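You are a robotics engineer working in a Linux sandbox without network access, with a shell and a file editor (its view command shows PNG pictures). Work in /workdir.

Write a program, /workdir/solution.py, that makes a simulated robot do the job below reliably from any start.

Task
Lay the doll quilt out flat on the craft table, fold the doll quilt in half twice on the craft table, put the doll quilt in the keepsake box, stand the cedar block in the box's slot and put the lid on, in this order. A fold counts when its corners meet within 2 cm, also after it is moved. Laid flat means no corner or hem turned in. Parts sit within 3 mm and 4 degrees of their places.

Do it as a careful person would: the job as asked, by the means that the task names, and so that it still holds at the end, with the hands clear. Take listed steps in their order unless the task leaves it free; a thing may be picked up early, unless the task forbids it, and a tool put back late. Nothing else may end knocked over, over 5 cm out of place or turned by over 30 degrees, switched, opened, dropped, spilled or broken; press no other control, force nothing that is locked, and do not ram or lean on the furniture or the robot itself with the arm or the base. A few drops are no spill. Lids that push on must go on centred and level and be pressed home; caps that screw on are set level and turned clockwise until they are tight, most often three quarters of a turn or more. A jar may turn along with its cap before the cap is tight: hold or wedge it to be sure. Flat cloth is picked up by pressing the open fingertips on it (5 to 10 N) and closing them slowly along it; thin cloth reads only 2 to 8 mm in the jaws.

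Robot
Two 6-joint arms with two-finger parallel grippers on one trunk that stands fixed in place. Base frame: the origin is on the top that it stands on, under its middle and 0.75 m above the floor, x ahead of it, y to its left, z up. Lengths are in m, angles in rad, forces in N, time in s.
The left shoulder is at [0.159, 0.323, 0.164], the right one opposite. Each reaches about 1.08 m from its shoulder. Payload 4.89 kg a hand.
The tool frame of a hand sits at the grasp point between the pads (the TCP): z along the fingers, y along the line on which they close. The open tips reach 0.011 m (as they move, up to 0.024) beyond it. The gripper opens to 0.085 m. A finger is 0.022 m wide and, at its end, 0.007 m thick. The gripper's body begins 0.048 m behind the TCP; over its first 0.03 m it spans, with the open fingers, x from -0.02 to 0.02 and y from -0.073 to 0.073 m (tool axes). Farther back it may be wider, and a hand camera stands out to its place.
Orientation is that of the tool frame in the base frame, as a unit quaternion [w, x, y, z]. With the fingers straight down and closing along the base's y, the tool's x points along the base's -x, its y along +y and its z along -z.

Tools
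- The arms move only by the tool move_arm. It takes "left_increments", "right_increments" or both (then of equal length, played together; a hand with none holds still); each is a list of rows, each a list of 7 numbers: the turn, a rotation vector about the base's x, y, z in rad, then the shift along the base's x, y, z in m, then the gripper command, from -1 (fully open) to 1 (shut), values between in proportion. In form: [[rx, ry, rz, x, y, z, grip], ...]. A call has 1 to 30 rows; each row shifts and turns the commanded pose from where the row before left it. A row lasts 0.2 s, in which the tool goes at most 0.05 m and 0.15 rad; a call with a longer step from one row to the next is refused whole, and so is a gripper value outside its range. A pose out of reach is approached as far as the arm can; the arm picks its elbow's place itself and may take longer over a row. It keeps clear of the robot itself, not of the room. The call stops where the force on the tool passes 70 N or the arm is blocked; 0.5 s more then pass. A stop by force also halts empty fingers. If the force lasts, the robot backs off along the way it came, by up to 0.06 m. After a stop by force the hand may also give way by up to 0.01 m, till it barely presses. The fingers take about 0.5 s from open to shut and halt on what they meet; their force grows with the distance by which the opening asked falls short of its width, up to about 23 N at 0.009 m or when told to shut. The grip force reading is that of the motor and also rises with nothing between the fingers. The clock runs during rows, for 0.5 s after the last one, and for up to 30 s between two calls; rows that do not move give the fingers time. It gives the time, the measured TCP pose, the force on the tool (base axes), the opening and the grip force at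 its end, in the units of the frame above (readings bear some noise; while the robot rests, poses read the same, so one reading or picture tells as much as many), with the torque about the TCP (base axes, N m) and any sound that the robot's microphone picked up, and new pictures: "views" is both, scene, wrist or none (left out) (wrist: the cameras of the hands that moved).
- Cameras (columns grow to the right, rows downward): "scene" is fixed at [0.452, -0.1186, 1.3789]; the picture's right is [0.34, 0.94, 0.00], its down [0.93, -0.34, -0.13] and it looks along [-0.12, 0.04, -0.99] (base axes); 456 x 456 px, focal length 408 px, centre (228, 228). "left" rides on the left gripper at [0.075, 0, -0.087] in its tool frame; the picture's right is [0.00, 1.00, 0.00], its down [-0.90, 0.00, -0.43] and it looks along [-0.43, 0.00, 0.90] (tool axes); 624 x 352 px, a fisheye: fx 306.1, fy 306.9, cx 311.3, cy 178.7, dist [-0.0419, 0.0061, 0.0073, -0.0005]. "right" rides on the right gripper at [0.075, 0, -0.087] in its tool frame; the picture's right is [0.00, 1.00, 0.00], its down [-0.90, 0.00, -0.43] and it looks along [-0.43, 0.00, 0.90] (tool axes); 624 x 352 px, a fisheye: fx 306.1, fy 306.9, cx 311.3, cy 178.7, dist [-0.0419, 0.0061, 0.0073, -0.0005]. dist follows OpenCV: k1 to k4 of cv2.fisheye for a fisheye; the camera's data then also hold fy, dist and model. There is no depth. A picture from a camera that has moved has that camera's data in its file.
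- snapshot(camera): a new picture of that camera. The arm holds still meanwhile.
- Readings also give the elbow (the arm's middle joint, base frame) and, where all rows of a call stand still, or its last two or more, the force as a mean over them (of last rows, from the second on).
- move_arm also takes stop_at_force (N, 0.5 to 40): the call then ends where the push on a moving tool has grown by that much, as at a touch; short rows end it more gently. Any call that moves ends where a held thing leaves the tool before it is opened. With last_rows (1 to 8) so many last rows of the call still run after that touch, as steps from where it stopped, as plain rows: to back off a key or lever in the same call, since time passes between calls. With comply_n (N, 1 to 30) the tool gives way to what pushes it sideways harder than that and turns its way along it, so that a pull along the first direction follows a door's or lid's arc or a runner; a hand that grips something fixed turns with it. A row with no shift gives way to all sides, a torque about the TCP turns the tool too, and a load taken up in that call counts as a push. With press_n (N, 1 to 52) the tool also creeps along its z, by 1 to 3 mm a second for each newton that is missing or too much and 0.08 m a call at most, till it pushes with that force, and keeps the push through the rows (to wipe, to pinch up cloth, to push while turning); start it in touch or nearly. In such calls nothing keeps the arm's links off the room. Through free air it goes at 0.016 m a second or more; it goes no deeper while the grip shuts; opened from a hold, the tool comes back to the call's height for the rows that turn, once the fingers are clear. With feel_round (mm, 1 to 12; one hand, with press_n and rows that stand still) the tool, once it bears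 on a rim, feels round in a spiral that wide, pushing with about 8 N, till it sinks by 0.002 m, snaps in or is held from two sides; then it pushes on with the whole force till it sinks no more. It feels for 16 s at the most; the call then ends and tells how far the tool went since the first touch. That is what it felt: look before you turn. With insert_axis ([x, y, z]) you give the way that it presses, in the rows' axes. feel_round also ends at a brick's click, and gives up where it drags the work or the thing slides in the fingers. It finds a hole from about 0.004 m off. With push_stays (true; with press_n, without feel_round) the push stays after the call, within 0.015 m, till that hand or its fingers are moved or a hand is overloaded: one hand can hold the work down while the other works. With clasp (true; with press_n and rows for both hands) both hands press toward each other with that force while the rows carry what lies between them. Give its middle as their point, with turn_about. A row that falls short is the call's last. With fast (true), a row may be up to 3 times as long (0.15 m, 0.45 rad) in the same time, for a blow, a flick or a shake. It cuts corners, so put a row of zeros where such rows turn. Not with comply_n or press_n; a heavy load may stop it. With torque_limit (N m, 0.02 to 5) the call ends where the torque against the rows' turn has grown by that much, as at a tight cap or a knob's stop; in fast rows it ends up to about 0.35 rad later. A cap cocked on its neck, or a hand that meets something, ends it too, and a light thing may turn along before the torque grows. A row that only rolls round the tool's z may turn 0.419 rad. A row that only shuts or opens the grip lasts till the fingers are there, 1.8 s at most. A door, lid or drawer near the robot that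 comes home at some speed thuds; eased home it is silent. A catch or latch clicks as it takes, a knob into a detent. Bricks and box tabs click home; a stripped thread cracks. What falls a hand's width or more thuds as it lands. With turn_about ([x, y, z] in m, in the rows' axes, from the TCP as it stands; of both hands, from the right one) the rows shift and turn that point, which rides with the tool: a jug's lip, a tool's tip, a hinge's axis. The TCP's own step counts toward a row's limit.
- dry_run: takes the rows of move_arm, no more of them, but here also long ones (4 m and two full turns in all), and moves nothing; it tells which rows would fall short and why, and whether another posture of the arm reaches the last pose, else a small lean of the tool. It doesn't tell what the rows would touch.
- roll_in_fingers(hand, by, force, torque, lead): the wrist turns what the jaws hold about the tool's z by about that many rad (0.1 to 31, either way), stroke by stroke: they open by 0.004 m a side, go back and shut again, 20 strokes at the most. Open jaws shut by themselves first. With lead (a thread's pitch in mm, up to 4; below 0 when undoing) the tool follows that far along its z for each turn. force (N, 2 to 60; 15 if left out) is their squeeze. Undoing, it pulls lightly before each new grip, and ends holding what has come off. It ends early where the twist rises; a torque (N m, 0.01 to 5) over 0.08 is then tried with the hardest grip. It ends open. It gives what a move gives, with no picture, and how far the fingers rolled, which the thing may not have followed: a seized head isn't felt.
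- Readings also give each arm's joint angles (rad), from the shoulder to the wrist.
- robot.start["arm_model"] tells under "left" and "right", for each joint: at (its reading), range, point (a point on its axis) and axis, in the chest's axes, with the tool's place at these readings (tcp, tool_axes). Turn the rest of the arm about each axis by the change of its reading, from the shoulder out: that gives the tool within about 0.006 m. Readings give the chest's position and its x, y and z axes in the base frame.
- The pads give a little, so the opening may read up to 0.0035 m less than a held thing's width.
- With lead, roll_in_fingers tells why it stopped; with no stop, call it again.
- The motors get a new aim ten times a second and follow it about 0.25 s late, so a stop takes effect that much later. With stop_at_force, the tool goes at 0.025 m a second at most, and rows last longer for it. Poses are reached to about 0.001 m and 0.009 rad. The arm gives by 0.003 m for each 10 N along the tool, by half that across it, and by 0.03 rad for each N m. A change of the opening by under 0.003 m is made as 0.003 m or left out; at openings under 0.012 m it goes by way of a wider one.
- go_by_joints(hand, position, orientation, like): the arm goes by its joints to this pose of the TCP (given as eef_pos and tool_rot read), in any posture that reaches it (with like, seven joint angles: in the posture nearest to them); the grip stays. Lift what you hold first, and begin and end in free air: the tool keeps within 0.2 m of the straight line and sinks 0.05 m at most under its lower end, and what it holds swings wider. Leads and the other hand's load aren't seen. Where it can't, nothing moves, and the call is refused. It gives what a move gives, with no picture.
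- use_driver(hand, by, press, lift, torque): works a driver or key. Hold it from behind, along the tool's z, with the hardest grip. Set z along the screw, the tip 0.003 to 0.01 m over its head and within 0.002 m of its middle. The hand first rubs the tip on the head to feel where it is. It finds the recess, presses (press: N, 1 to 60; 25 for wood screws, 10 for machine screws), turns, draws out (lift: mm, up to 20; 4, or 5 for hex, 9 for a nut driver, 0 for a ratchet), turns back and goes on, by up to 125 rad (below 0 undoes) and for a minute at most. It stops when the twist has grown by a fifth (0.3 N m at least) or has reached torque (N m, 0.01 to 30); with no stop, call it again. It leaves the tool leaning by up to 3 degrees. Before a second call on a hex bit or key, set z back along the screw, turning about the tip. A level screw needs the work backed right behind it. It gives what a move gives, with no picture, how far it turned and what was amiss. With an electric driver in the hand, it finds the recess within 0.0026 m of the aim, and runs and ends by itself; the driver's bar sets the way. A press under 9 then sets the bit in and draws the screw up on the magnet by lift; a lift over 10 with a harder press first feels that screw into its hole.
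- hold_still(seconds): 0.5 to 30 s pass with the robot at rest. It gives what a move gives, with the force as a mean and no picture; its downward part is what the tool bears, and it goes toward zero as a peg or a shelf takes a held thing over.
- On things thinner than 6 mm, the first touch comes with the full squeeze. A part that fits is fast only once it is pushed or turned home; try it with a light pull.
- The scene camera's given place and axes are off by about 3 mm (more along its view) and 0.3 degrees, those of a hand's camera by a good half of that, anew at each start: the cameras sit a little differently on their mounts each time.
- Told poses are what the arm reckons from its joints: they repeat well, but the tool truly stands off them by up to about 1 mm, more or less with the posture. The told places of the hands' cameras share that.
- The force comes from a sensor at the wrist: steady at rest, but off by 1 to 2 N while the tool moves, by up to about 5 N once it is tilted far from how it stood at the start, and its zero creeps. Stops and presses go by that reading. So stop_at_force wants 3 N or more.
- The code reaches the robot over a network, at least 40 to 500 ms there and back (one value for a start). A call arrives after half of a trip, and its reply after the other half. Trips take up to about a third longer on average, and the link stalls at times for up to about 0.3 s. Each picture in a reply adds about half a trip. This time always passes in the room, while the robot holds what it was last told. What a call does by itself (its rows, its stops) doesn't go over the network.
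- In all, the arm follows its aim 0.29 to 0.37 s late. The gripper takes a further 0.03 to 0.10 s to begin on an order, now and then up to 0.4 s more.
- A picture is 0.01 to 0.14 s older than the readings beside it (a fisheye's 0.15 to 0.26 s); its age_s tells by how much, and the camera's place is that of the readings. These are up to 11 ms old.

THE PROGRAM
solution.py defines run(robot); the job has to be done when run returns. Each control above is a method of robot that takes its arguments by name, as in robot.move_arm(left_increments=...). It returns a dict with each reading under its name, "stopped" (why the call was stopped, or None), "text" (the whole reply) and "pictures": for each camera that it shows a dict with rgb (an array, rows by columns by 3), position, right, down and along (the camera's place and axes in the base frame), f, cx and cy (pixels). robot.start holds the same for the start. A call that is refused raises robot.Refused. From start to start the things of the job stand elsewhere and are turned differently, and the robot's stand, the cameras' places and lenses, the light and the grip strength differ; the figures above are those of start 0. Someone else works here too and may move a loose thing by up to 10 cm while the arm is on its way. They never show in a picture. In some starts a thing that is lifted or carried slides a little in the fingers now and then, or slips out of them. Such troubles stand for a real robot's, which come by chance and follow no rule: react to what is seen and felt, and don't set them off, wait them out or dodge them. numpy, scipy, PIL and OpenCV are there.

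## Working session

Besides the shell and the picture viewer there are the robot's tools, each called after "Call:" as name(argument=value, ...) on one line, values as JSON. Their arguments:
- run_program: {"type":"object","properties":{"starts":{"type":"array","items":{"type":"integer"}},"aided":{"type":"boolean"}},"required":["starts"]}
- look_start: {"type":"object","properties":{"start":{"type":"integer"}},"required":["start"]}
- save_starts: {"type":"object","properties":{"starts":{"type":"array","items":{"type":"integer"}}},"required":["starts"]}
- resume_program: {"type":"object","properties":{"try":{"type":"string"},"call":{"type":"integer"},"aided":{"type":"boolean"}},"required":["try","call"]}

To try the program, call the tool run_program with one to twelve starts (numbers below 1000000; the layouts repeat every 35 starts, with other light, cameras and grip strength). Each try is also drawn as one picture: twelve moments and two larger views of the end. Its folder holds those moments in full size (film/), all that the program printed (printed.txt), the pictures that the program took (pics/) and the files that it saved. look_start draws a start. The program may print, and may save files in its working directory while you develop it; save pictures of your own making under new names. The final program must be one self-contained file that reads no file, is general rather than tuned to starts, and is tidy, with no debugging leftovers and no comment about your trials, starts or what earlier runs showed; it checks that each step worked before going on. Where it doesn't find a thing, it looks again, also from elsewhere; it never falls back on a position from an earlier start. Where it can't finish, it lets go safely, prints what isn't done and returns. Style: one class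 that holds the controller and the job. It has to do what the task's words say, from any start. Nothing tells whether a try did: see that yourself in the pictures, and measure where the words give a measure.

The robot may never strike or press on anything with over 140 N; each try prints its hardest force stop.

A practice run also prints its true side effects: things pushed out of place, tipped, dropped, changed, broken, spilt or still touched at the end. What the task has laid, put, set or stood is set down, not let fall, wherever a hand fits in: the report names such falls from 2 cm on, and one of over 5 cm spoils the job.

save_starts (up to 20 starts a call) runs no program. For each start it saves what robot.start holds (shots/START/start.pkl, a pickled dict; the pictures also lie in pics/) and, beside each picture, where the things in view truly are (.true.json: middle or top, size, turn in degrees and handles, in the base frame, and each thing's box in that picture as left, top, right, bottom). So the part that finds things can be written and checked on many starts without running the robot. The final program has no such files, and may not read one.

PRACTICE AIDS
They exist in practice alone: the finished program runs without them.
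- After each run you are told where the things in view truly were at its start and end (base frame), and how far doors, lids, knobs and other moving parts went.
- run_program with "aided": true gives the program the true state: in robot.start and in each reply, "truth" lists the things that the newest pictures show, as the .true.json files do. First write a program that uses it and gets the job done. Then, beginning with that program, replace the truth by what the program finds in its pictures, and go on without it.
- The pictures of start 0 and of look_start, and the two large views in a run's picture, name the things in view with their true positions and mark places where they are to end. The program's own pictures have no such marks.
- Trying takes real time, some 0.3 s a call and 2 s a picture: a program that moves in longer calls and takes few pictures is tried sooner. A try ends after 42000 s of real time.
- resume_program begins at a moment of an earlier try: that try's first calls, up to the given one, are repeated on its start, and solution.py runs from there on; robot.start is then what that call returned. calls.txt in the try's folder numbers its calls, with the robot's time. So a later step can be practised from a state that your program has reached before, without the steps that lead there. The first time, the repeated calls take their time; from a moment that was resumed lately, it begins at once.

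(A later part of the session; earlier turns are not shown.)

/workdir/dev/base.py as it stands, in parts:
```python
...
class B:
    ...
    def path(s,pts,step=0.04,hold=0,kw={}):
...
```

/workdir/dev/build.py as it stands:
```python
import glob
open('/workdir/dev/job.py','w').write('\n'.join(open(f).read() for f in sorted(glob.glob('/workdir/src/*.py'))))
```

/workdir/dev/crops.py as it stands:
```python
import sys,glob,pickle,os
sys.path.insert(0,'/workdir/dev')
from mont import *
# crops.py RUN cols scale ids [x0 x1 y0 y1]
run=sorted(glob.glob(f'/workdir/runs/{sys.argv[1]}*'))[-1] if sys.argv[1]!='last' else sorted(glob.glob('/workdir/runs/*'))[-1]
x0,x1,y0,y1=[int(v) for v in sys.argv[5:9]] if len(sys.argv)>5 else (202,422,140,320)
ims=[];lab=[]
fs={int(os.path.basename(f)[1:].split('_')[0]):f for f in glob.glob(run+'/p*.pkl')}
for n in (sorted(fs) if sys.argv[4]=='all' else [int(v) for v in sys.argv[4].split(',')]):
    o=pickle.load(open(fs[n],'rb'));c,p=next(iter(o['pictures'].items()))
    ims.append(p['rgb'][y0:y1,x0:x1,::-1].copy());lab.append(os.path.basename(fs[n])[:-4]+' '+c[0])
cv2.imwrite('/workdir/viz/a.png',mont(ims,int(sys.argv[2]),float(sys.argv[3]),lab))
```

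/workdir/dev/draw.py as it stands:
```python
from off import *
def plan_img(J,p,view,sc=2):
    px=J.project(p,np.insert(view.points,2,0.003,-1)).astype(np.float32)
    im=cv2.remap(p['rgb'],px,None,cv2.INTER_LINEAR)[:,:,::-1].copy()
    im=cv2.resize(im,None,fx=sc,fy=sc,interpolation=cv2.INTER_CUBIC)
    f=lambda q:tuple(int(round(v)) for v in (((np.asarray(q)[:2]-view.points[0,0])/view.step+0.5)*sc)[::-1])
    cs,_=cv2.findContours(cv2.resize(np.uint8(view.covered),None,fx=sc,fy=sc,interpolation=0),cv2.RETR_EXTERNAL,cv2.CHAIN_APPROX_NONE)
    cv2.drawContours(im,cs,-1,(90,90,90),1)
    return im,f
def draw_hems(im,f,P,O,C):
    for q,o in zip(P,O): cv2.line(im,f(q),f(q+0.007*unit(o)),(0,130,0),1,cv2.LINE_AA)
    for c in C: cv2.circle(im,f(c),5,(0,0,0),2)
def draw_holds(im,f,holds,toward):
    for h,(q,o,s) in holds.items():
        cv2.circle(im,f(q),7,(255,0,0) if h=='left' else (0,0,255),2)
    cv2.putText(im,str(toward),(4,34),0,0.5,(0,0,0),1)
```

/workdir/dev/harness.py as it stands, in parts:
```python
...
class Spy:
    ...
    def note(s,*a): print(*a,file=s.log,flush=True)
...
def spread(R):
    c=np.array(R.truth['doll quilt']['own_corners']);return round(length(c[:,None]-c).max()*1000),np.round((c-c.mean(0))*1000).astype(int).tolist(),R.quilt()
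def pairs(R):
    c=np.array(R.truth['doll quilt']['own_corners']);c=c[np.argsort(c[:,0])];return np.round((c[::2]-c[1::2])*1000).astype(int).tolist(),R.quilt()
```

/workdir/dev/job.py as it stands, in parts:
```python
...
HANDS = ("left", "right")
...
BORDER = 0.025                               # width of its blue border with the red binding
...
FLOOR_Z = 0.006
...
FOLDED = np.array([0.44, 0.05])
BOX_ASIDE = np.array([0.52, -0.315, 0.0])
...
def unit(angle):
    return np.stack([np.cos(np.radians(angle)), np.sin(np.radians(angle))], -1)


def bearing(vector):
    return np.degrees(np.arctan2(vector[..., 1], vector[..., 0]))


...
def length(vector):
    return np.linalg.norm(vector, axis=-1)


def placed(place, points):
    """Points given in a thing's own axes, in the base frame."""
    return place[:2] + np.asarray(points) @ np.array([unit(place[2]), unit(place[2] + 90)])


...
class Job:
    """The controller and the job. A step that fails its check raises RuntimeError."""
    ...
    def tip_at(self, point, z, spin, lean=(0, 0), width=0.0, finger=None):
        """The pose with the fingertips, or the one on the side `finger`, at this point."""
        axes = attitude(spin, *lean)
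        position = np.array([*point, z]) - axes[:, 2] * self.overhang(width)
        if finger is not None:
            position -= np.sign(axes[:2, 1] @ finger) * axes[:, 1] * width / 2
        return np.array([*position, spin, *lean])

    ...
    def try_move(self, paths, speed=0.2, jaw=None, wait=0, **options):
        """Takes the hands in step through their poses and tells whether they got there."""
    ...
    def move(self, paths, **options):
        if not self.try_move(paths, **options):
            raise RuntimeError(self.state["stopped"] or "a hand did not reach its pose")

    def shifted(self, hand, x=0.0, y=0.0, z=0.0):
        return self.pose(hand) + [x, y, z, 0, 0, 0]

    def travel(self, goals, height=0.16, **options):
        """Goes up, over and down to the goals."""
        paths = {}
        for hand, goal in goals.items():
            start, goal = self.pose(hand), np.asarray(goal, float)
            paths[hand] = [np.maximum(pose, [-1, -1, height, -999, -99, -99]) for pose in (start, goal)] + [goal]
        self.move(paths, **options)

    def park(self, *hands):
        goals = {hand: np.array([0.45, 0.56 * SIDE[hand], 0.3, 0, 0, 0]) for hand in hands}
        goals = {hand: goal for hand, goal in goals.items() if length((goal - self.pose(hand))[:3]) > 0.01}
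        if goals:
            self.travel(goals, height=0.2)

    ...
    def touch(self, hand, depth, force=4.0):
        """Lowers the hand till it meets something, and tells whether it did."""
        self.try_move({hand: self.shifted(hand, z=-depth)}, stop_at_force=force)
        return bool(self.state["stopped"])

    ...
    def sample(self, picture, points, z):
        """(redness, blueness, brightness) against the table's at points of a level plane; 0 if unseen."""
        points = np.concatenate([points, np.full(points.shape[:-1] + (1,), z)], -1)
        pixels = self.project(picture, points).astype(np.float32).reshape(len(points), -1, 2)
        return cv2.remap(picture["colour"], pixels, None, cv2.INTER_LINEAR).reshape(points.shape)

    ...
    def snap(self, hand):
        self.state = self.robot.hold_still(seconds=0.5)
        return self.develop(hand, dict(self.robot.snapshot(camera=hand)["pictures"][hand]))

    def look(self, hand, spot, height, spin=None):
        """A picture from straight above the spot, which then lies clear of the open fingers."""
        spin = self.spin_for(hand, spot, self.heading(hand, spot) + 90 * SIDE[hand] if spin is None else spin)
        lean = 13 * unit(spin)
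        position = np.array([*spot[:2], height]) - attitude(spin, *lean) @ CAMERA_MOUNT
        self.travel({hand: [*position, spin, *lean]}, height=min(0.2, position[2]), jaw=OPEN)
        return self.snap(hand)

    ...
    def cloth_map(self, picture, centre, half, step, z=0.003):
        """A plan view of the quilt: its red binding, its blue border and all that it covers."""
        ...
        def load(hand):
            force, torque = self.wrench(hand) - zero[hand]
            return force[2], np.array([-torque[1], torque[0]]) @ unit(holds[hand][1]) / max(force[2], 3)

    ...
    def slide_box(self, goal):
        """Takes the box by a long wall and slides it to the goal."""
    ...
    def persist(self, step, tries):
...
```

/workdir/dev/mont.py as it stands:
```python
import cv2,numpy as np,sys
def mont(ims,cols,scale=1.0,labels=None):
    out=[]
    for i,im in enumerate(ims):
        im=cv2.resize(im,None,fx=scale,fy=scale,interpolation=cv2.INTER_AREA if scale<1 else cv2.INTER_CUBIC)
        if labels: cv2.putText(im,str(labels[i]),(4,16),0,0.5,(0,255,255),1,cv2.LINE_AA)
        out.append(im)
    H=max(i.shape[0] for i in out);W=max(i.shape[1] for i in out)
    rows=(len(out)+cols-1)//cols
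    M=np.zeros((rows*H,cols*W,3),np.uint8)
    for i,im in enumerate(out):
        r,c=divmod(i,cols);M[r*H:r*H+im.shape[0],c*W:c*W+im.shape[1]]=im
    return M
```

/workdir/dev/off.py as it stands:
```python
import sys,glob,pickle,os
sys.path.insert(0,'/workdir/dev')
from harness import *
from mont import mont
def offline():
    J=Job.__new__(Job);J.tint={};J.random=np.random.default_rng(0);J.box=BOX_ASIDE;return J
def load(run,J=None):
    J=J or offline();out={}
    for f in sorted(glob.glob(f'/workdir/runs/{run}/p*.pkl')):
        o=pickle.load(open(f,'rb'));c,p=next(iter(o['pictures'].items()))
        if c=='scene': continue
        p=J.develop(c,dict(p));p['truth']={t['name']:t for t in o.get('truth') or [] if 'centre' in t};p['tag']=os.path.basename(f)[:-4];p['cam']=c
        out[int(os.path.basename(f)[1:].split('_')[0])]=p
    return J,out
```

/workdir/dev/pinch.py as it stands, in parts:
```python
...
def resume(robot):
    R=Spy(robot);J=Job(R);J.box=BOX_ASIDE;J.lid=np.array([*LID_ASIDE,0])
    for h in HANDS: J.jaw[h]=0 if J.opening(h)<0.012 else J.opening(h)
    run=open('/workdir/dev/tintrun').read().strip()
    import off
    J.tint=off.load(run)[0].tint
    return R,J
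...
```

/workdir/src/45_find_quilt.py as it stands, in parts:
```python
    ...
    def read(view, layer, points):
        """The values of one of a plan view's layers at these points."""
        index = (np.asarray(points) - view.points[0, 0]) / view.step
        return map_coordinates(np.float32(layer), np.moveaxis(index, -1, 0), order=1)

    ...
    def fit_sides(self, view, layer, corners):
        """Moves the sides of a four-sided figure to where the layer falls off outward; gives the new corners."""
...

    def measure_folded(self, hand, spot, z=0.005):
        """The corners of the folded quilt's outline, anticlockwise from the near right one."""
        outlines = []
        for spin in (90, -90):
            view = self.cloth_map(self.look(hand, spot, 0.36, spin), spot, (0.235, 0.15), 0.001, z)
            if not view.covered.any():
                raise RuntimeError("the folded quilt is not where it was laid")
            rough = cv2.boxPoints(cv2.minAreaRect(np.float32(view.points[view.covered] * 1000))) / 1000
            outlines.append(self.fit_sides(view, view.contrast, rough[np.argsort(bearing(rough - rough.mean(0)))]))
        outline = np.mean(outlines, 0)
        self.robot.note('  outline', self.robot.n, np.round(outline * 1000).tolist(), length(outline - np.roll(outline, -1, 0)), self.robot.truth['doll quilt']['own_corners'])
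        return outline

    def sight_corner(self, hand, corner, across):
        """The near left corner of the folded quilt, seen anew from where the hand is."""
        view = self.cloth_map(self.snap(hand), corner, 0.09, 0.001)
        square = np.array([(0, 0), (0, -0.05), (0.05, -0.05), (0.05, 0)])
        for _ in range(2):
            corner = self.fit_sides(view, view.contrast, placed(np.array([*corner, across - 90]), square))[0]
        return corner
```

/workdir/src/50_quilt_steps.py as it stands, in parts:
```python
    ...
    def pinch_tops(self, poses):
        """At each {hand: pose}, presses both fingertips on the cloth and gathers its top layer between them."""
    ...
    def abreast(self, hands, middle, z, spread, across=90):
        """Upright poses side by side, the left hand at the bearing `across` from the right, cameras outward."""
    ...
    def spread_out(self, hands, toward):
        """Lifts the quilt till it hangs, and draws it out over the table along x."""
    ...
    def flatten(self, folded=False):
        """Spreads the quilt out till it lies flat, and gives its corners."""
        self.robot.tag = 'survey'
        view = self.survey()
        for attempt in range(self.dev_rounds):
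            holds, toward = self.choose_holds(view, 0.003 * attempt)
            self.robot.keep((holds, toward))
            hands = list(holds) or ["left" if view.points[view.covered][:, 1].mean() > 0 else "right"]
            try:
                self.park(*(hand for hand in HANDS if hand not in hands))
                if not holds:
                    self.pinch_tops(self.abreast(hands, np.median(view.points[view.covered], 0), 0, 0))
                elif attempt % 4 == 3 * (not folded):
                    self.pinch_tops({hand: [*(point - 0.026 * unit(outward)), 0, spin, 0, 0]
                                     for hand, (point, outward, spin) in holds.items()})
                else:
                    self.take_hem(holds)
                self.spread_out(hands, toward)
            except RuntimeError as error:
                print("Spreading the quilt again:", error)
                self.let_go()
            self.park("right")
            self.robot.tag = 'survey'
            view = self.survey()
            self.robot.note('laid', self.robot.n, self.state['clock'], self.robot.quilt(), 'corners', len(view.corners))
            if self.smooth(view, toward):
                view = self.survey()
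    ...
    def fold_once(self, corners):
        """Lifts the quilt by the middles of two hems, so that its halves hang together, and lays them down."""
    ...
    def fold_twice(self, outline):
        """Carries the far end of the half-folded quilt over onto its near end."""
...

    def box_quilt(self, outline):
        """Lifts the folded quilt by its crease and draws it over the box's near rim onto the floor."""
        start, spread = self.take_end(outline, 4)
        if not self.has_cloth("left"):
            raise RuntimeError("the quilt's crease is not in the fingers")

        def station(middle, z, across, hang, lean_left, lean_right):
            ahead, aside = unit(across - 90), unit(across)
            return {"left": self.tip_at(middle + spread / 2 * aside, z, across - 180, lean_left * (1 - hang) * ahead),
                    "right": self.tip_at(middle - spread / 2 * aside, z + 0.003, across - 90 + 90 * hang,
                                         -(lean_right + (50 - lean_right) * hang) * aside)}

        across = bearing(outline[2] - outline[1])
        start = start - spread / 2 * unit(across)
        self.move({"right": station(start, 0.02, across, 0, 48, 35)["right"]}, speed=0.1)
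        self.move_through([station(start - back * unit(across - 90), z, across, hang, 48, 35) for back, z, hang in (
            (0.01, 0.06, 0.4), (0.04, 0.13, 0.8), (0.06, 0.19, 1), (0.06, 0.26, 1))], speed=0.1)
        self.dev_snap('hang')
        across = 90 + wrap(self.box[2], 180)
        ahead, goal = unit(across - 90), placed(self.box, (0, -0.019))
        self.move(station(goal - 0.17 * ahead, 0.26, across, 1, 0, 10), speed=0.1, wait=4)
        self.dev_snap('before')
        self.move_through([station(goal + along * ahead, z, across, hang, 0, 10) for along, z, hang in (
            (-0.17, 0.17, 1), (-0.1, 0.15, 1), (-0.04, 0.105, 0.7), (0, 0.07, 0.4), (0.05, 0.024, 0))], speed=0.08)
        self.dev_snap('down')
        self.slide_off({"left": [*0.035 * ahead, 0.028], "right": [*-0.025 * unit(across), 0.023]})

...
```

View /workdir/viz/a.png

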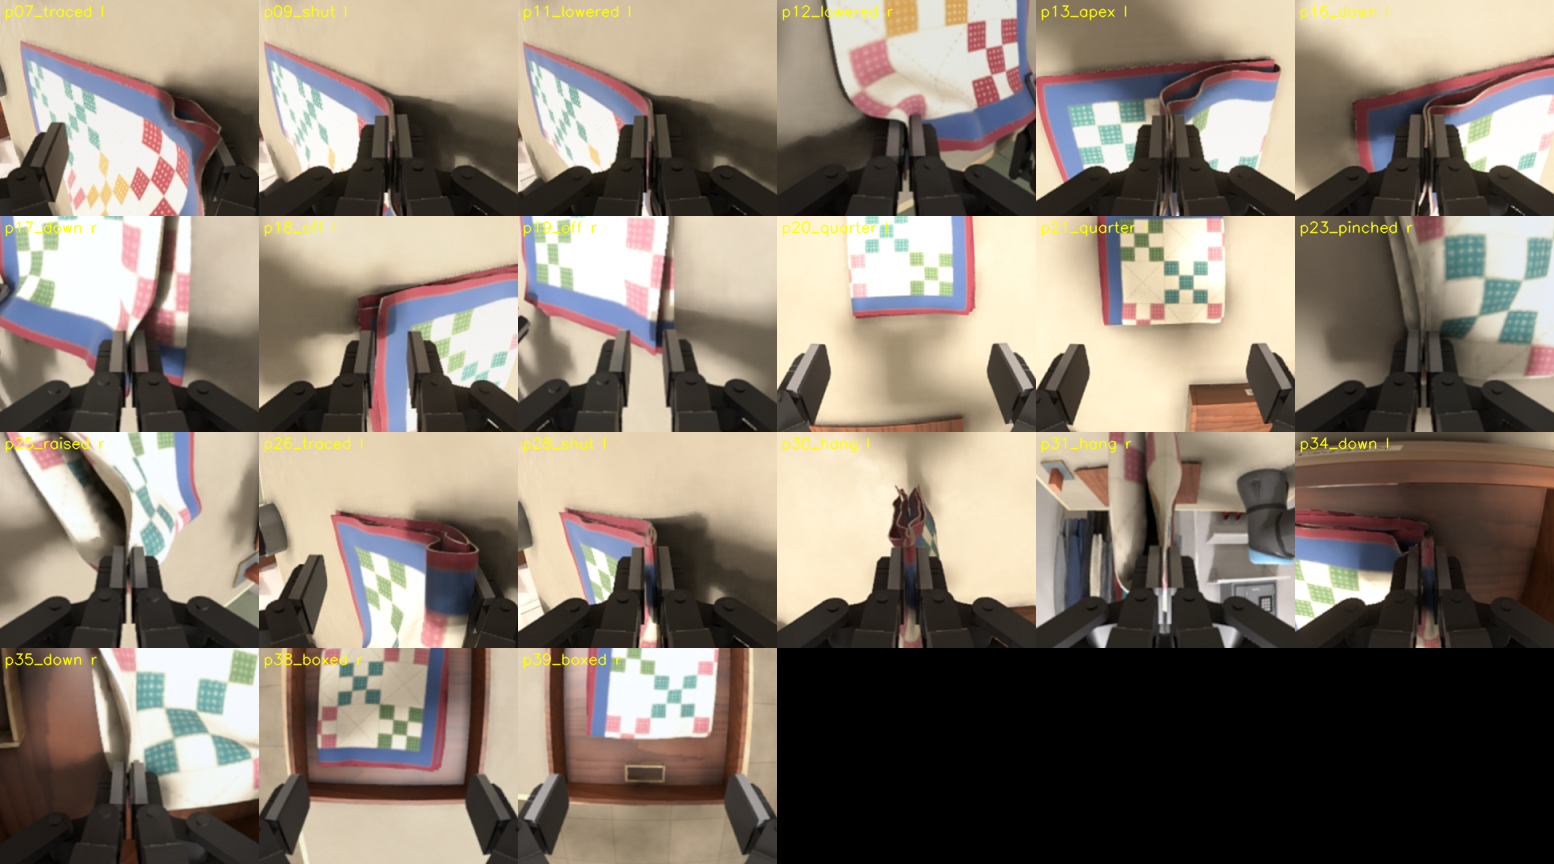

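```bash
cd /workdir; grep snapshot runs/085_start2/calls.txt | awk '{printf "%d:%s ", NR, $1}'; head -3 runs/085_start2/calls.txt
cat > solution.py <<'E'
import sys;sys.path.insert(0,'/workdir/dev')
from pinch import *
@guarded
def run(robot):
    R,J=resume(robot);c=np.array([0.252,0.133])
    def side(t):
        R.tag=t
        J.travel({'left':J.tip_at(c+[0.0,0.0],0.05,-90,(0,45),OPEN)},height=0.12,jaw=OPEN);J.snap('left');print(t,spread(R))
    side('a')
    for d in ((0.012,-0.012),(0.04,-0.02)):
        J.travel({'left':J.tip_at(c+d,0.03,-90)},height=0.1,jaw=0);J.touch('left',0.04,8);J.move({'left':J.shifted('left',z=0.05)})
        side('b')
    J.travel({'left':J.tip_at(c+(0.08,-0.02),0.03,-90)},height=0.1,jaw=0)
    J.move({'left':[J.tip_at(c+(0.08,-0.02),0.007,-90),J.tip_at(c+(-0.01,-0.012),0.007,-90)]},speed=0.05);J.move({'left':J.shifted('left',z=0.05)})
    side('c')
E
```

```text
1:5 2:14 3:18 4:21 5:24 6:28 7:30 8:53 9:56 10:58 11:81 12:84 13:87 14:106 15:109 16:114 17:117 18:126 19:127 20:129 21:130 22:133 23:134 24:136 25:137 26:139 27:140 28:142 29:143 30:145 31:147 32:148 33:151 34:152 35:157 36:160 37:171 38:172 39:174 40:175 41:178 42:179 43:181 44:182 45:185 46:186 47:188 48:189 49:191 50:192 51:195 52:196 53:201 54:204 1 1.2 s hold_still
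2 3.9 s move_arm
3 7.9 s move_arm
```

Call:
resume_program(try="runs/085_start2", call=160, aided=true)

```text
start 2: the program ran to its end; ended at 393 s after 2 calls; force stops 0; side effects: none; picture: runs/086_start2/film.png
truly, at the start (base frame, m): doll quilt middle [0.447, 0.121, 0.021], its own corners [[0.457, 0.089, 0.001], [0.557, 0.158, 0.007], [0.499, 0.234, 0.001], [0.356, 0.017, 0.001]], 29% lying open; craft table top [0.29, 0.1, 0.0], turned 90.0 degrees; keepsake box top [0.486, -0.197, 0.006], turned 104.0 degrees; keepsake box middle [0.468, -0.201, 0.032], turned 104.0 degrees; cedar block middle [0.601, 0.369, 0.03], turned 90.0 degrees; keepsake box lid middle [0.387, 0.477, 0.022], turned 96.0 degrees; cedar block board middle [0.601, 0.369, 0.004], turned 90.0 degrees
truly, at the end (base frame, m): doll quilt middle [0.342, 0.047, 0.003], its own corners [[0.247, 0.127, 0.006], [0.252, 0.134, 0.002], [0.249, 0.132, 0.001], [0.259, 0.136, 0.016]], 27% lying open; craft table top [0.29, 0.1, 0.0], turned 90.0 degrees; keepsake box top [0.521, -0.294, 0.006], turned 179.0 degrees; keepsake box middle [0.521, -0.313, 0.032], turned 179.0 degrees; cedar block middle [0.601, 0.369, 0.03], turned 90.0 degrees; keepsake box lid middle [0.387, 0.477, 0.022], turned 96.0 degrees; cedar block board middle [0.601, 0.369, 0.004], turned 90.0 degrees
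EXC RuntimeError('a hand did not reach its pose') ['run:34', 'run:9', 'side:8', 'travel:176', 'move:165']
```

```bash
cd /workdir; python dev/crops.py last 2 2 all 130 500 20 260
```

```text
Traceback (most recent call last):
  File "/workdir/dev/crops.py", line 12, in <module>
    cv2.imwrite('/workdir/viz/a.png',mont(ims,int(sys.argv[2]),float(sys.argv[3]),lab))
                                     ~~~~^^^^^^^^^^^^^^^^^^^^^^^^^^^^^^^^^^^^^^^^^^^^^
  File "/workdir/dev/mont.py", line 8, in mont
    H=max(i.shape[0] for i in out);W=max(i.shape[1] for i in out)
ValueError: max() iterable argument is empty
```

View /workdir/viz/a.png

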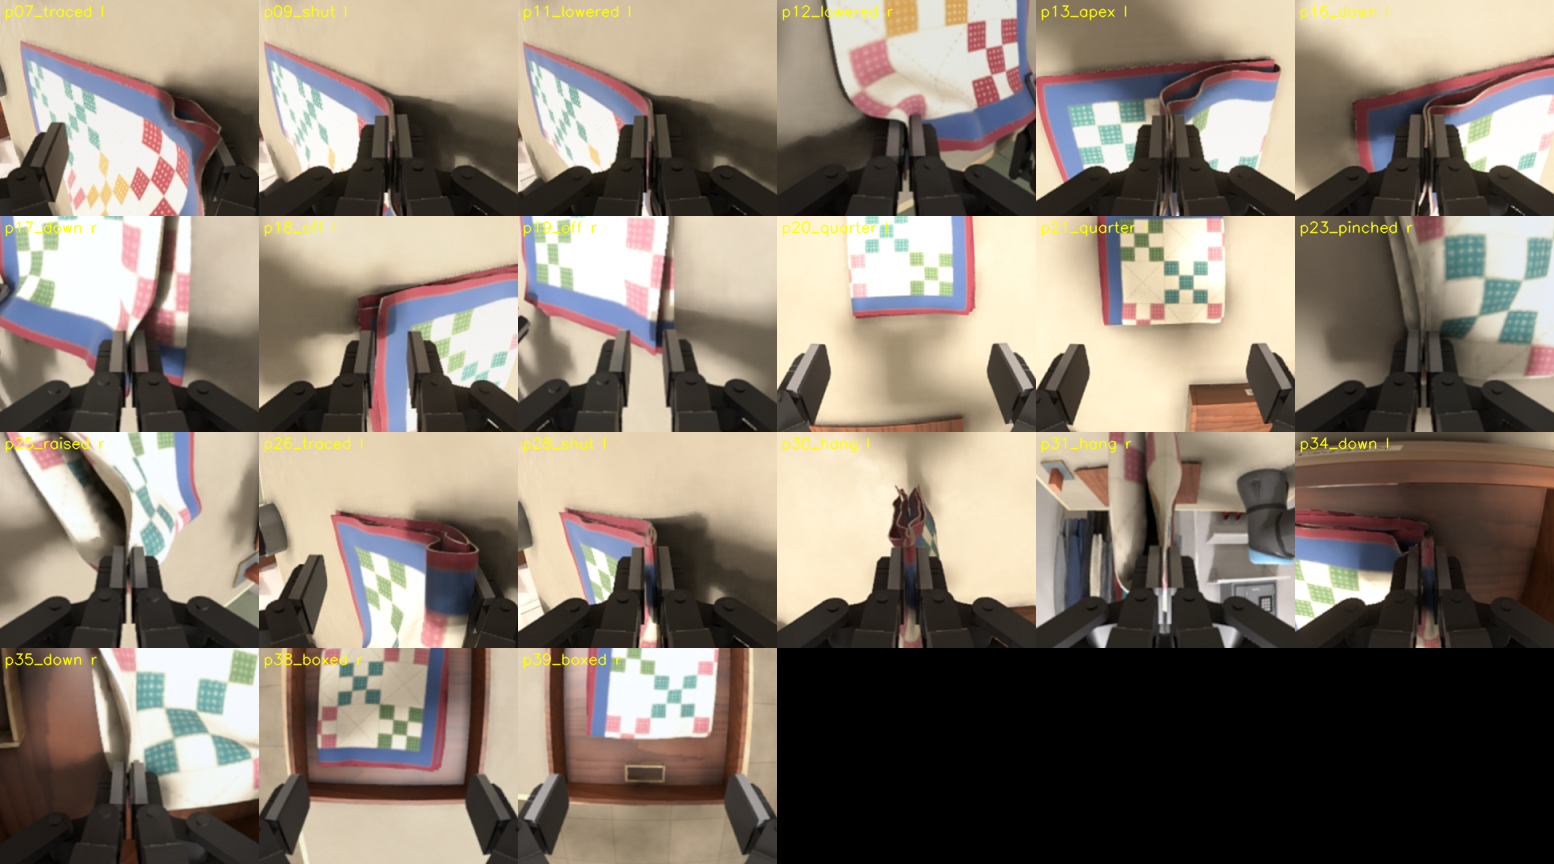

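```bash
cd /workdir; sed -i 's/J.tip_at(c+\[0.0,0.0\],0.05,-90,(0,45),OPEN)/J.tip_at(c+[0.035,0.03],0.03,-135,(28,28),OPEN)/' solution.py
```

```text
(no output)
```

Call:
resume_program(try="runs/085_start2", call=160, aided=true)

```text
start 2: the program ran to its end; ended at 437 s after 22 calls; force stops 0; side effects: none; picture: runs/087_start2/film.png
truly, at the start (base frame, m): doll quilt middle [0.447, 0.121, 0.021], its own corners [[0.457, 0.089, 0.001], [0.557, 0.158, 0.007], [0.499, 0.234, 0.001], [0.356, 0.017, 0.001]], 29% lying open; craft table top [0.29, 0.1, 0.0], turned 90.0 degrees; keepsake box top [0.486, -0.197, 0.006], turned 104.0 degrees; keepsake box middle [0.468, -0.201, 0.032], turned 104.0 degrees; cedar block middle [0.601, 0.369, 0.03], turned 90.0 degrees; keepsake box lid middle [0.387, 0.477, 0.022], turned 96.0 degrees; cedar block board middle [0.601, 0.369, 0.004], turned 90.0 degrees
truly, at the end (base frame, m): doll quilt middle [0.339, 0.048, 0.003], its own corners [[0.242, 0.125, 0.004], [0.247, 0.132, 0.002], [0.245, 0.131, 0.001], [0.248, 0.131, 0.011]], 26% lying open; craft table top [0.29, 0.1, 0.0], turned 90.0 degrees; keepsake box top [0.521, -0.294, 0.006], turned 179.0 degrees; keepsake box middle [0.521, -0.313, 0.032], turned 179.0 degrees; cedar block middle [0.601, 0.369, 0.03], turned 90.0 degrees; keepsake box lid middle [0.387, 0.477, 0.022], turned 96.0 degrees; cedar block board middle [0.601, 0.369, 0.004], turned 90.0 degrees
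a (18, [[-5, -5, 0], [0, 2, -4], [-3, 0, -5], [7, 4, 10]], (0.27, 0.017))
b (17, [[-5, -5, -1], [0, 2, -3], [-3, 0, -4], [7, 4, 8]], (0.27, 0.017))
b (17, [[-5, -5, -1], [0, 2, -3], [-3, 0, -4], [7, 4, 8]], (0.27, 0.017))
c (11, [[-4, -5, 0], [2, 2, -2], [-1, 1, -3], [3, 1, 6]], (0.26, 0.016))
```

```bash
cd /workdir; python dev/crops.py last 2 2 all 130 500 20 260
```

```text
(no output)
```

View /workdir/viz/a.png

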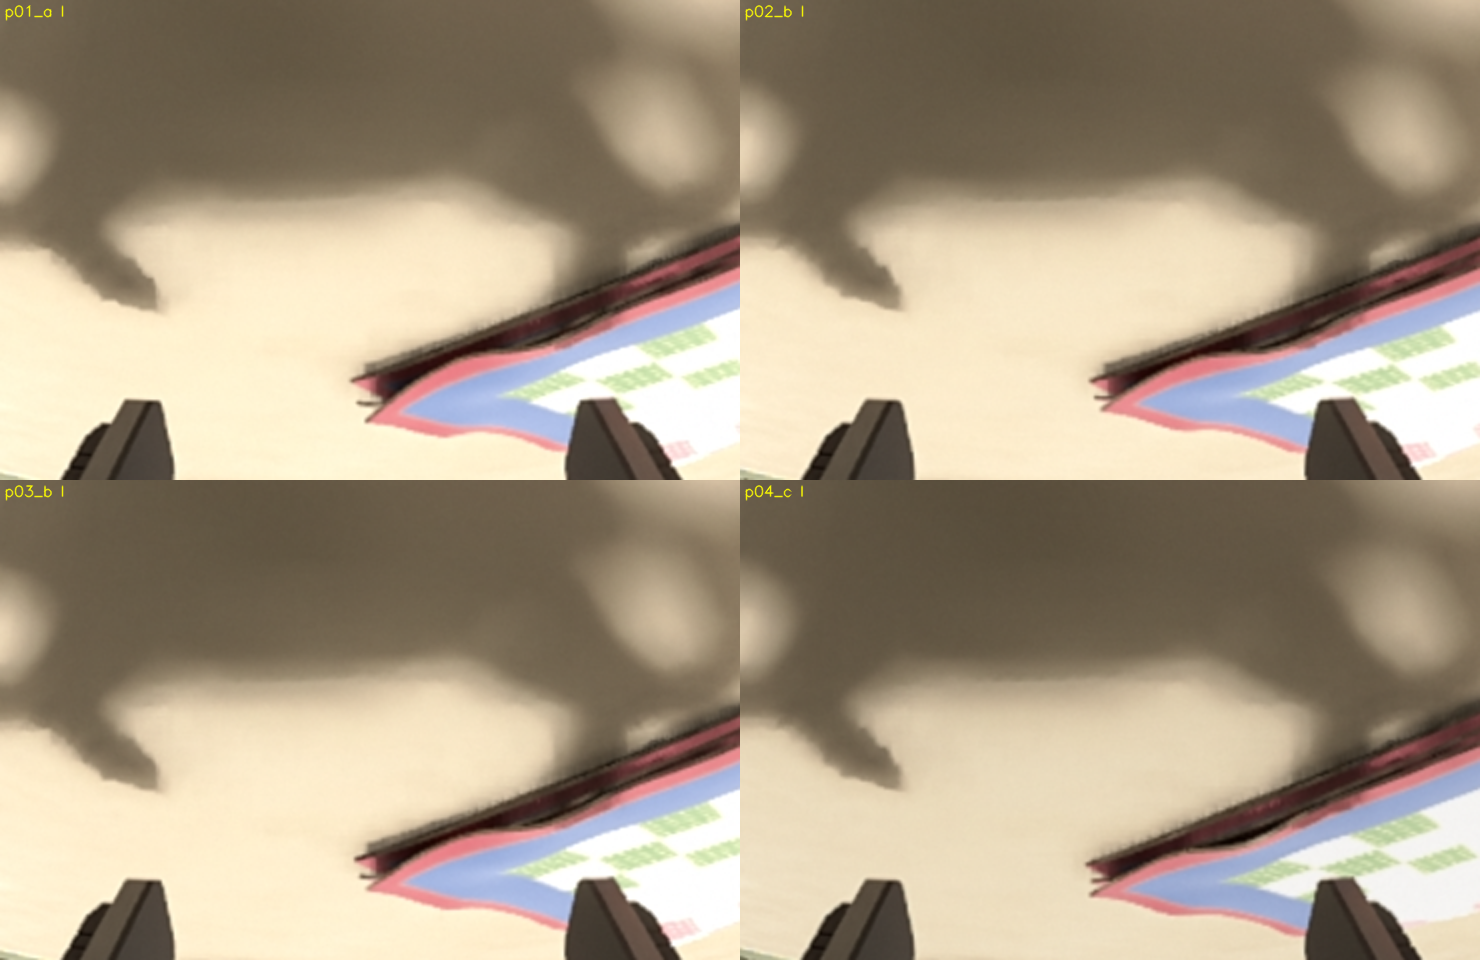

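```bash
cd /workdir; cat > /tmp/a.py <<'E'
import sys;sys.path.insert(0,'/workdir/dev')
from draw import *
rows=[]
J0=load('077_start2')[0]
for run,ns,spot,z in (('085_start2',(38,39),(0.521,-0.3),0.012),('085_start2',(20,),(0.35,0.05),0.005),('084_start2',(19,),(0.35,0.05),0.005)):
    J,P=load(run,J0)
    for n in ns:
        p=P[n]
        v=J.cloth_map(p,spot,(0.15,0.15),0.001,z);im,f=plan_img(J,p,v,1)
        for c in p['truth']['doll quilt']['own_corners']: cv2.drawMarker(im,f(c),(255,0,255),cv2.MARKER_CROSS,8)
        s=J.sample(p,v.points,z)
        g=lambda a:cv2.cvtColor(np.uint8(np.clip(a,0,1)*255),cv2.COLOR_GRAY2BGR)
        rows.append(np.hstack([im,g(v.red),g(v.blue),g(s[...,1]+0.5),g(s[...,1]-s[...,0]*0.7+0.5)]))
cv2.imwrite('viz/a.png',np.vstack(rows))
E
python /tmp/a.py
```

```text
(no output)
```

View /workdir/viz/a.png

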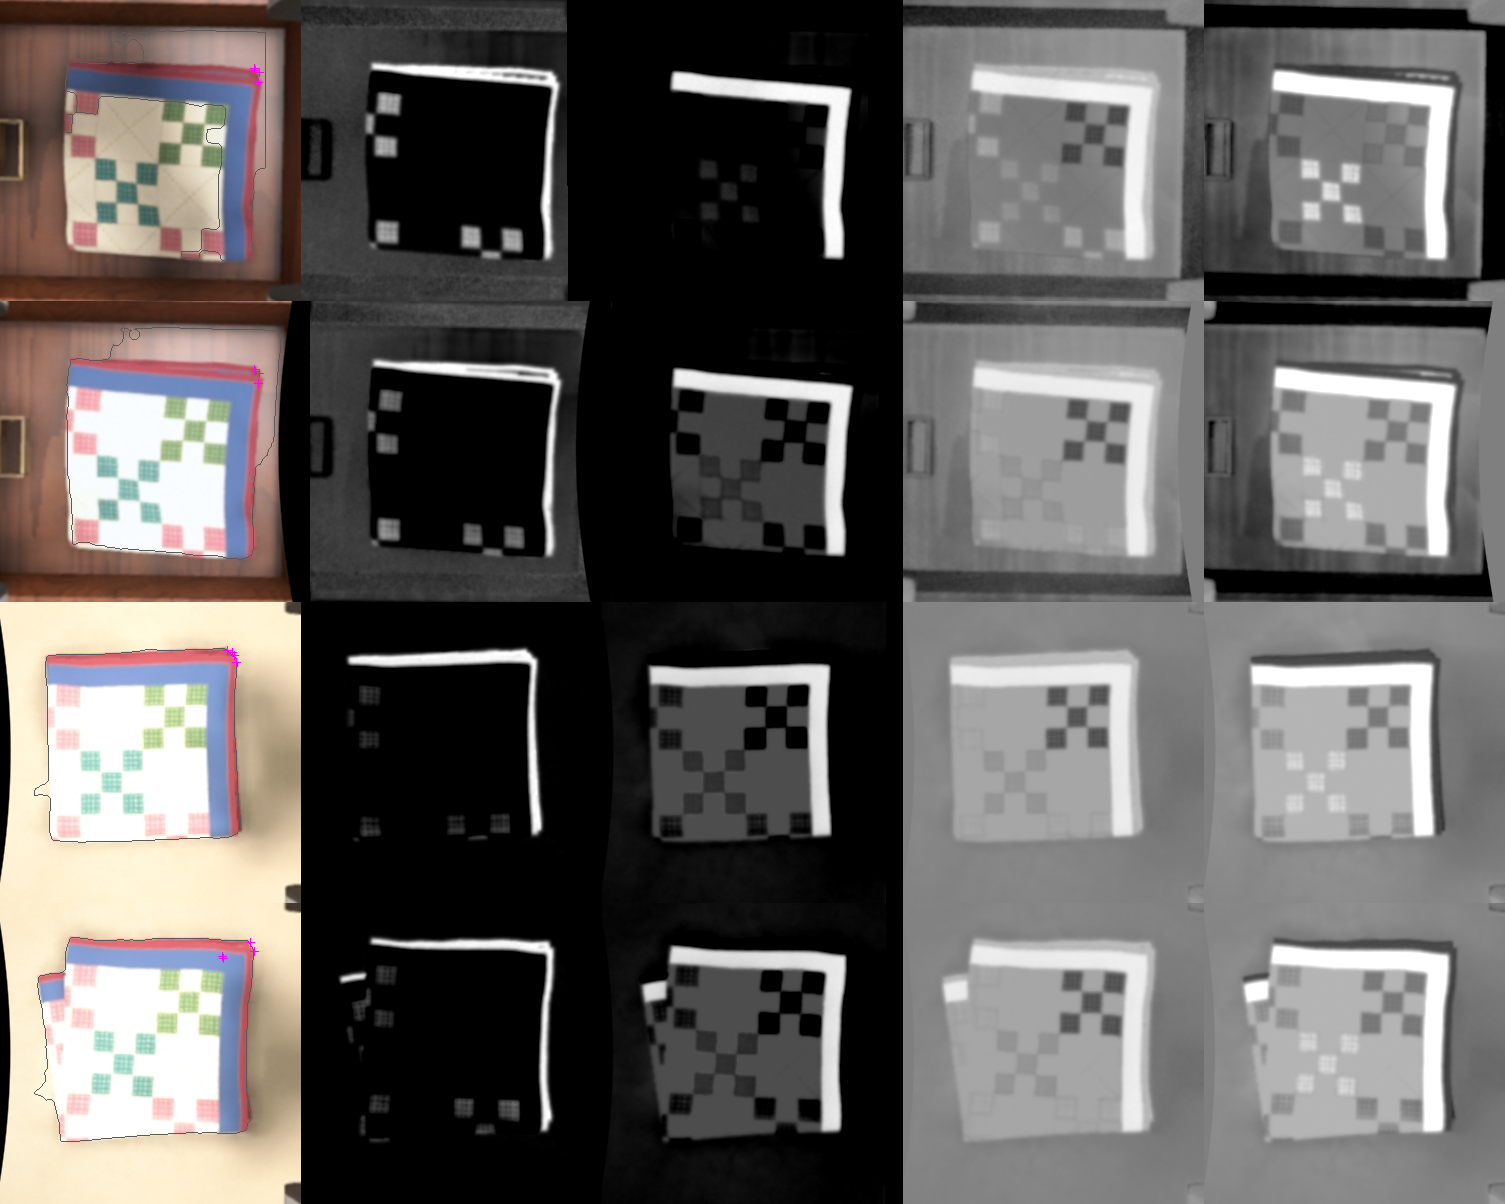

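```bash
cd /workdir; python - <<'E'
p='src/45_find_quilt.py';s=open(p).read()
a=s.index("    def measure_folded");b=s.index("    def sight_corner")
s=s[:a]+'''    def see_folded(self, picture, spot, level):
        """The outline of all layers of the folded quilt, and the top layer's own, anticlockwise from the near right."""
        view = self.cloth_map(picture, spot, (0.235, 0.15), 0.001, level + 0.005)
        count, labels = cv2.connectedComponents(cv2.dilate(np.uint8(np.maximum(view.red, view.blue) > 0.7), None,
                                                           iterations=15))
        border = labels == np.bincount(labels.ravel(), (view.blue > 0.7).ravel()).argmax()
        border &= cv2.erode(np.uint8(np.maximum(view.red, view.blue) > 0.6), None) > 0
        if border.sum() * view.step ** 2 < 0.004:
            raise RuntimeError("the folded quilt is not where it was laid")
        middle, sides, yaw = cv2.minAreaRect(np.float32(view.points[border] * 1000))
        view.outline = cv2.boxPoints((middle, np.add(sides, 3), yaw)).astype(float) / 1000
        view.outline = view.outline[np.argsort(bearing(view.outline - view.outline.mean(0)))]
        inward = BORDER * 2 ** 0.5 * unit(bearing(view.outline[1] - view.outline[0]) + np.array([45, 135, 225, 315]))
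        view.top = self.fit_sides(view, -view.blue, view.outline + inward) - inward
        return view

    def measure_folded(self, hand, spot, level=0.0):
        views = [self.see_folded(self.look(hand, spot, 0.36, spin), spot, level) for spin in (90, -90)]
        outline, top = np.mean([(view.outline, view.top) for view in views], 0)
        fitted = np.mean([self.fit_sides(view, view.contrast, view.outline) for view in views], 0)
        c = np.array(self.robot.truth['doll quilt']['own_corners'])
        self.robot.note('  outline', self.robot.tag, self.robot.n, np.round(outline * 1000).astype(int).tolist(), length(outline - np.roll(outline, -1, 0))[:2],
                        'fit', np.round((fitted - outline) * 1000).astype(int).tolist(), 'top', np.round((top - outline)[2:] * 1000).astype(int).tolist(), 'true', np.round(c * 1000).astype(int).tolist())
        return outline if level else fitted

'''+s[b:]
open(p,'w').write(s)
p='src/50_quilt_steps.py';s=open(p).read()
s=s.replace("    def box_quilt(self",'''    def stroke(self, hand, outline, level=0.0):
        """Strokes the top layer lightly toward the corners, which takes the waves out of it."""
        across = bearing(outline[3] - outline[0])
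        start, end = (self.tip_at(point, level + 0.007, across - 180 * (hand == "left"))
                      for point in placed(np.array([*outline[3], across - 90]), [(0.09, -0.02), (0, -0.012)]))
        self.travel({hand: start + [0, 0, 0.02, 0, 0, 0]}, jaw=0)
        self.try_move({hand: [start, end]}, stop_at_force=8)
        self.move({hand: self.shifted(hand, z=0.1)})

    def box_quilt(self''')
s=s.replace("""            hands = list(holds) or ["left" if view.points[view.covered][:, 1].mean() > 0 else "right"]
            try:
                self.park(*(hand for hand in HANDS if hand not in hands))
                if not holds:
                    self.pinch_tops(self.abreast(hands, np.median(view.points[view.covered], 0), 0, 0))
                elif attempt % 4 == 3 * (not folded):""","""            try:
                self.park(*(hand for hand in HANDS if hand not in holds))
                if attempt % 4 == 3 * (not folded):""").replace("""                self.spread_out(hands, toward)
            except""","""                self.spread_out(list(holds), toward)
            except""")
open(p,'w').write(s)
E
python dev/build.py
cat > /tmp/a.py <<'E'
import sys;sys.path.insert(0,'/workdir/dev')
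from draw import *
J0=load('077_start2')[0]
for run,ns,spot,z in (('085_start2',(38,39),(0.521,-0.3),0.006),('085_start2',(20,21),(0.35,0.05),0.0),('084_start2',(19,20),(0.35,0.05),0.0),('085_start2',(1,2),FOLDED,0.0)):
    J,P=load(run,J0)
    for n in ns:
        p=P[n];t=time.time();v=J.see_folded(p,spot,z);o=v.outline
        print(run,n,np.round(o*1000).tolist(),length(o-np.roll(o,-1,0))[:2],np.round((v.top-o)[2:]*1000).tolist(),np.round((J.fit_sides(v,v.contrast,o)-o)*1000).tolist(),round(time.time()-t,1))
E
python /tmp/a.py
cat > solution.py <<'E'
import sys;sys.path.insert(0,'/workdir/dev')
from harness import *
@guarded
def run(robot):
    R=Spy(robot);J=Job(R);J.dev_rounds=6
    J.park(*HANDS);J.persist(J.make_room,3)
    c=J.flatten();R.tag='field';J.fold_once(c);J.park('right')
    R.tag='half';o=J.measure_folded('left',FOLDED);print(pairs(R))
    J.fold_twice(o);J.park('right')
    R.tag='quarter';o=J.measure_folded('left',FOLDED-[0.09,0]);print(spread(R))
    J.stroke('left',o);o=J.measure_folded('left',FOLDED-[0.09,0]);print(spread(R))
    J.park('left');R.tag='box';J.slide_box(BOX_ASIDE)
    J.box_quilt(o);J.park('left')
    R.tag='boxed';o=J.measure_folded('right',J.box[:2],FLOOR_Z);print(spread(R))
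    J.stroke('right',o,FLOOR_Z);o=J.measure_folded('right',J.box[:2],FLOOR_Z);print(spread(R),J.state['clock'])
E
```

```text
085_start2 38 [[433.0, -380.0], [622.0, -387.0], [629.0, -199.0], [440.0, -192.0]] [0.19  0.188] [[-14.0, -7.0], [12.0, -6.0]] [[2.0, -6.0], [-5.0, 6.0], [2.0, -4.0], [-0.0, -1.0]] 0.1
085_start2 39 [[428.0, -378.0], [617.0, -386.0], [625.0, -198.0], [436.0, -190.0]] [0.189 0.188] [[-6.0, -7.0], [12.0, -7.0]] [[1.0, -7.0], [-3.0, 7.0], [2.0, -3.0], [-2.0, -2.0]] 0.1
085_start2 20 [[251.0, -53.0], [437.0, -48.0], [432.0, 140.0], [246.0, 135.0]] [0.186 0.188] [[9.0, -6.0], [10.0, -5.0]] [[2.0, -2.0], [5.0, -2.0], [2.0, -1.0], [-1.0, -3.0]] 0.0
085_start2 21 [[253.0, -51.0], [439.0, -46.0], [434.0, 142.0], [248.0, 137.0]] [0.186 0.188] [[-8.0, -7.0], [9.0, -5.0]] [[3.0, -1.0], [2.0, 0.0], [2.0, -2.0], [1.0, -4.0]] 0.0
084_start2 19 [[234.0, -60.0], [425.0, -63.0], [428.0, 149.0], [237.0, 152.0]] [0.191 0.212] [[-4.0, -7.0], [7.0, -5.0]] [[2.0, -9.0], [14.0, 22.0], [-2.0, -5.0], [-2.0, -2.0]] 0.0
084_start2 20 [[237.0, -58.0], [428.0, -60.0], [430.0, 151.0], [239.0, 153.0]] [0.191 0.211] [[-4.0, -7.0], [6.0, -4.0]] [[3.0, -6.0], [10.0, 23.0], [-2.0, -9.0], [0.0, 1.0]] 0.0
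085_start2 1 [[249.0, -48.0], [628.0, -50.0], [629.0, 135.0], [250.0, 136.0]] [0.379 0.185] [[-8.0, -1.0], [3.0, -1.0]] [[-1.0, -1.0], [-4.0, -1.0], [-3.0, -0.0], [0.0, 1.0]] 0.0
085_start2 2 [[251.0, -46.0], [630.0, -48.0], [631.0, 137.0], [252.0, 138.0]] [0.379 0.185] [[-9.0, -0.0], [3.0, -1.0]] [[-1.0, -1.0], [-5.0, 0.0], [-4.0, 0.0], [0.0, -0.0]] 0.0
```

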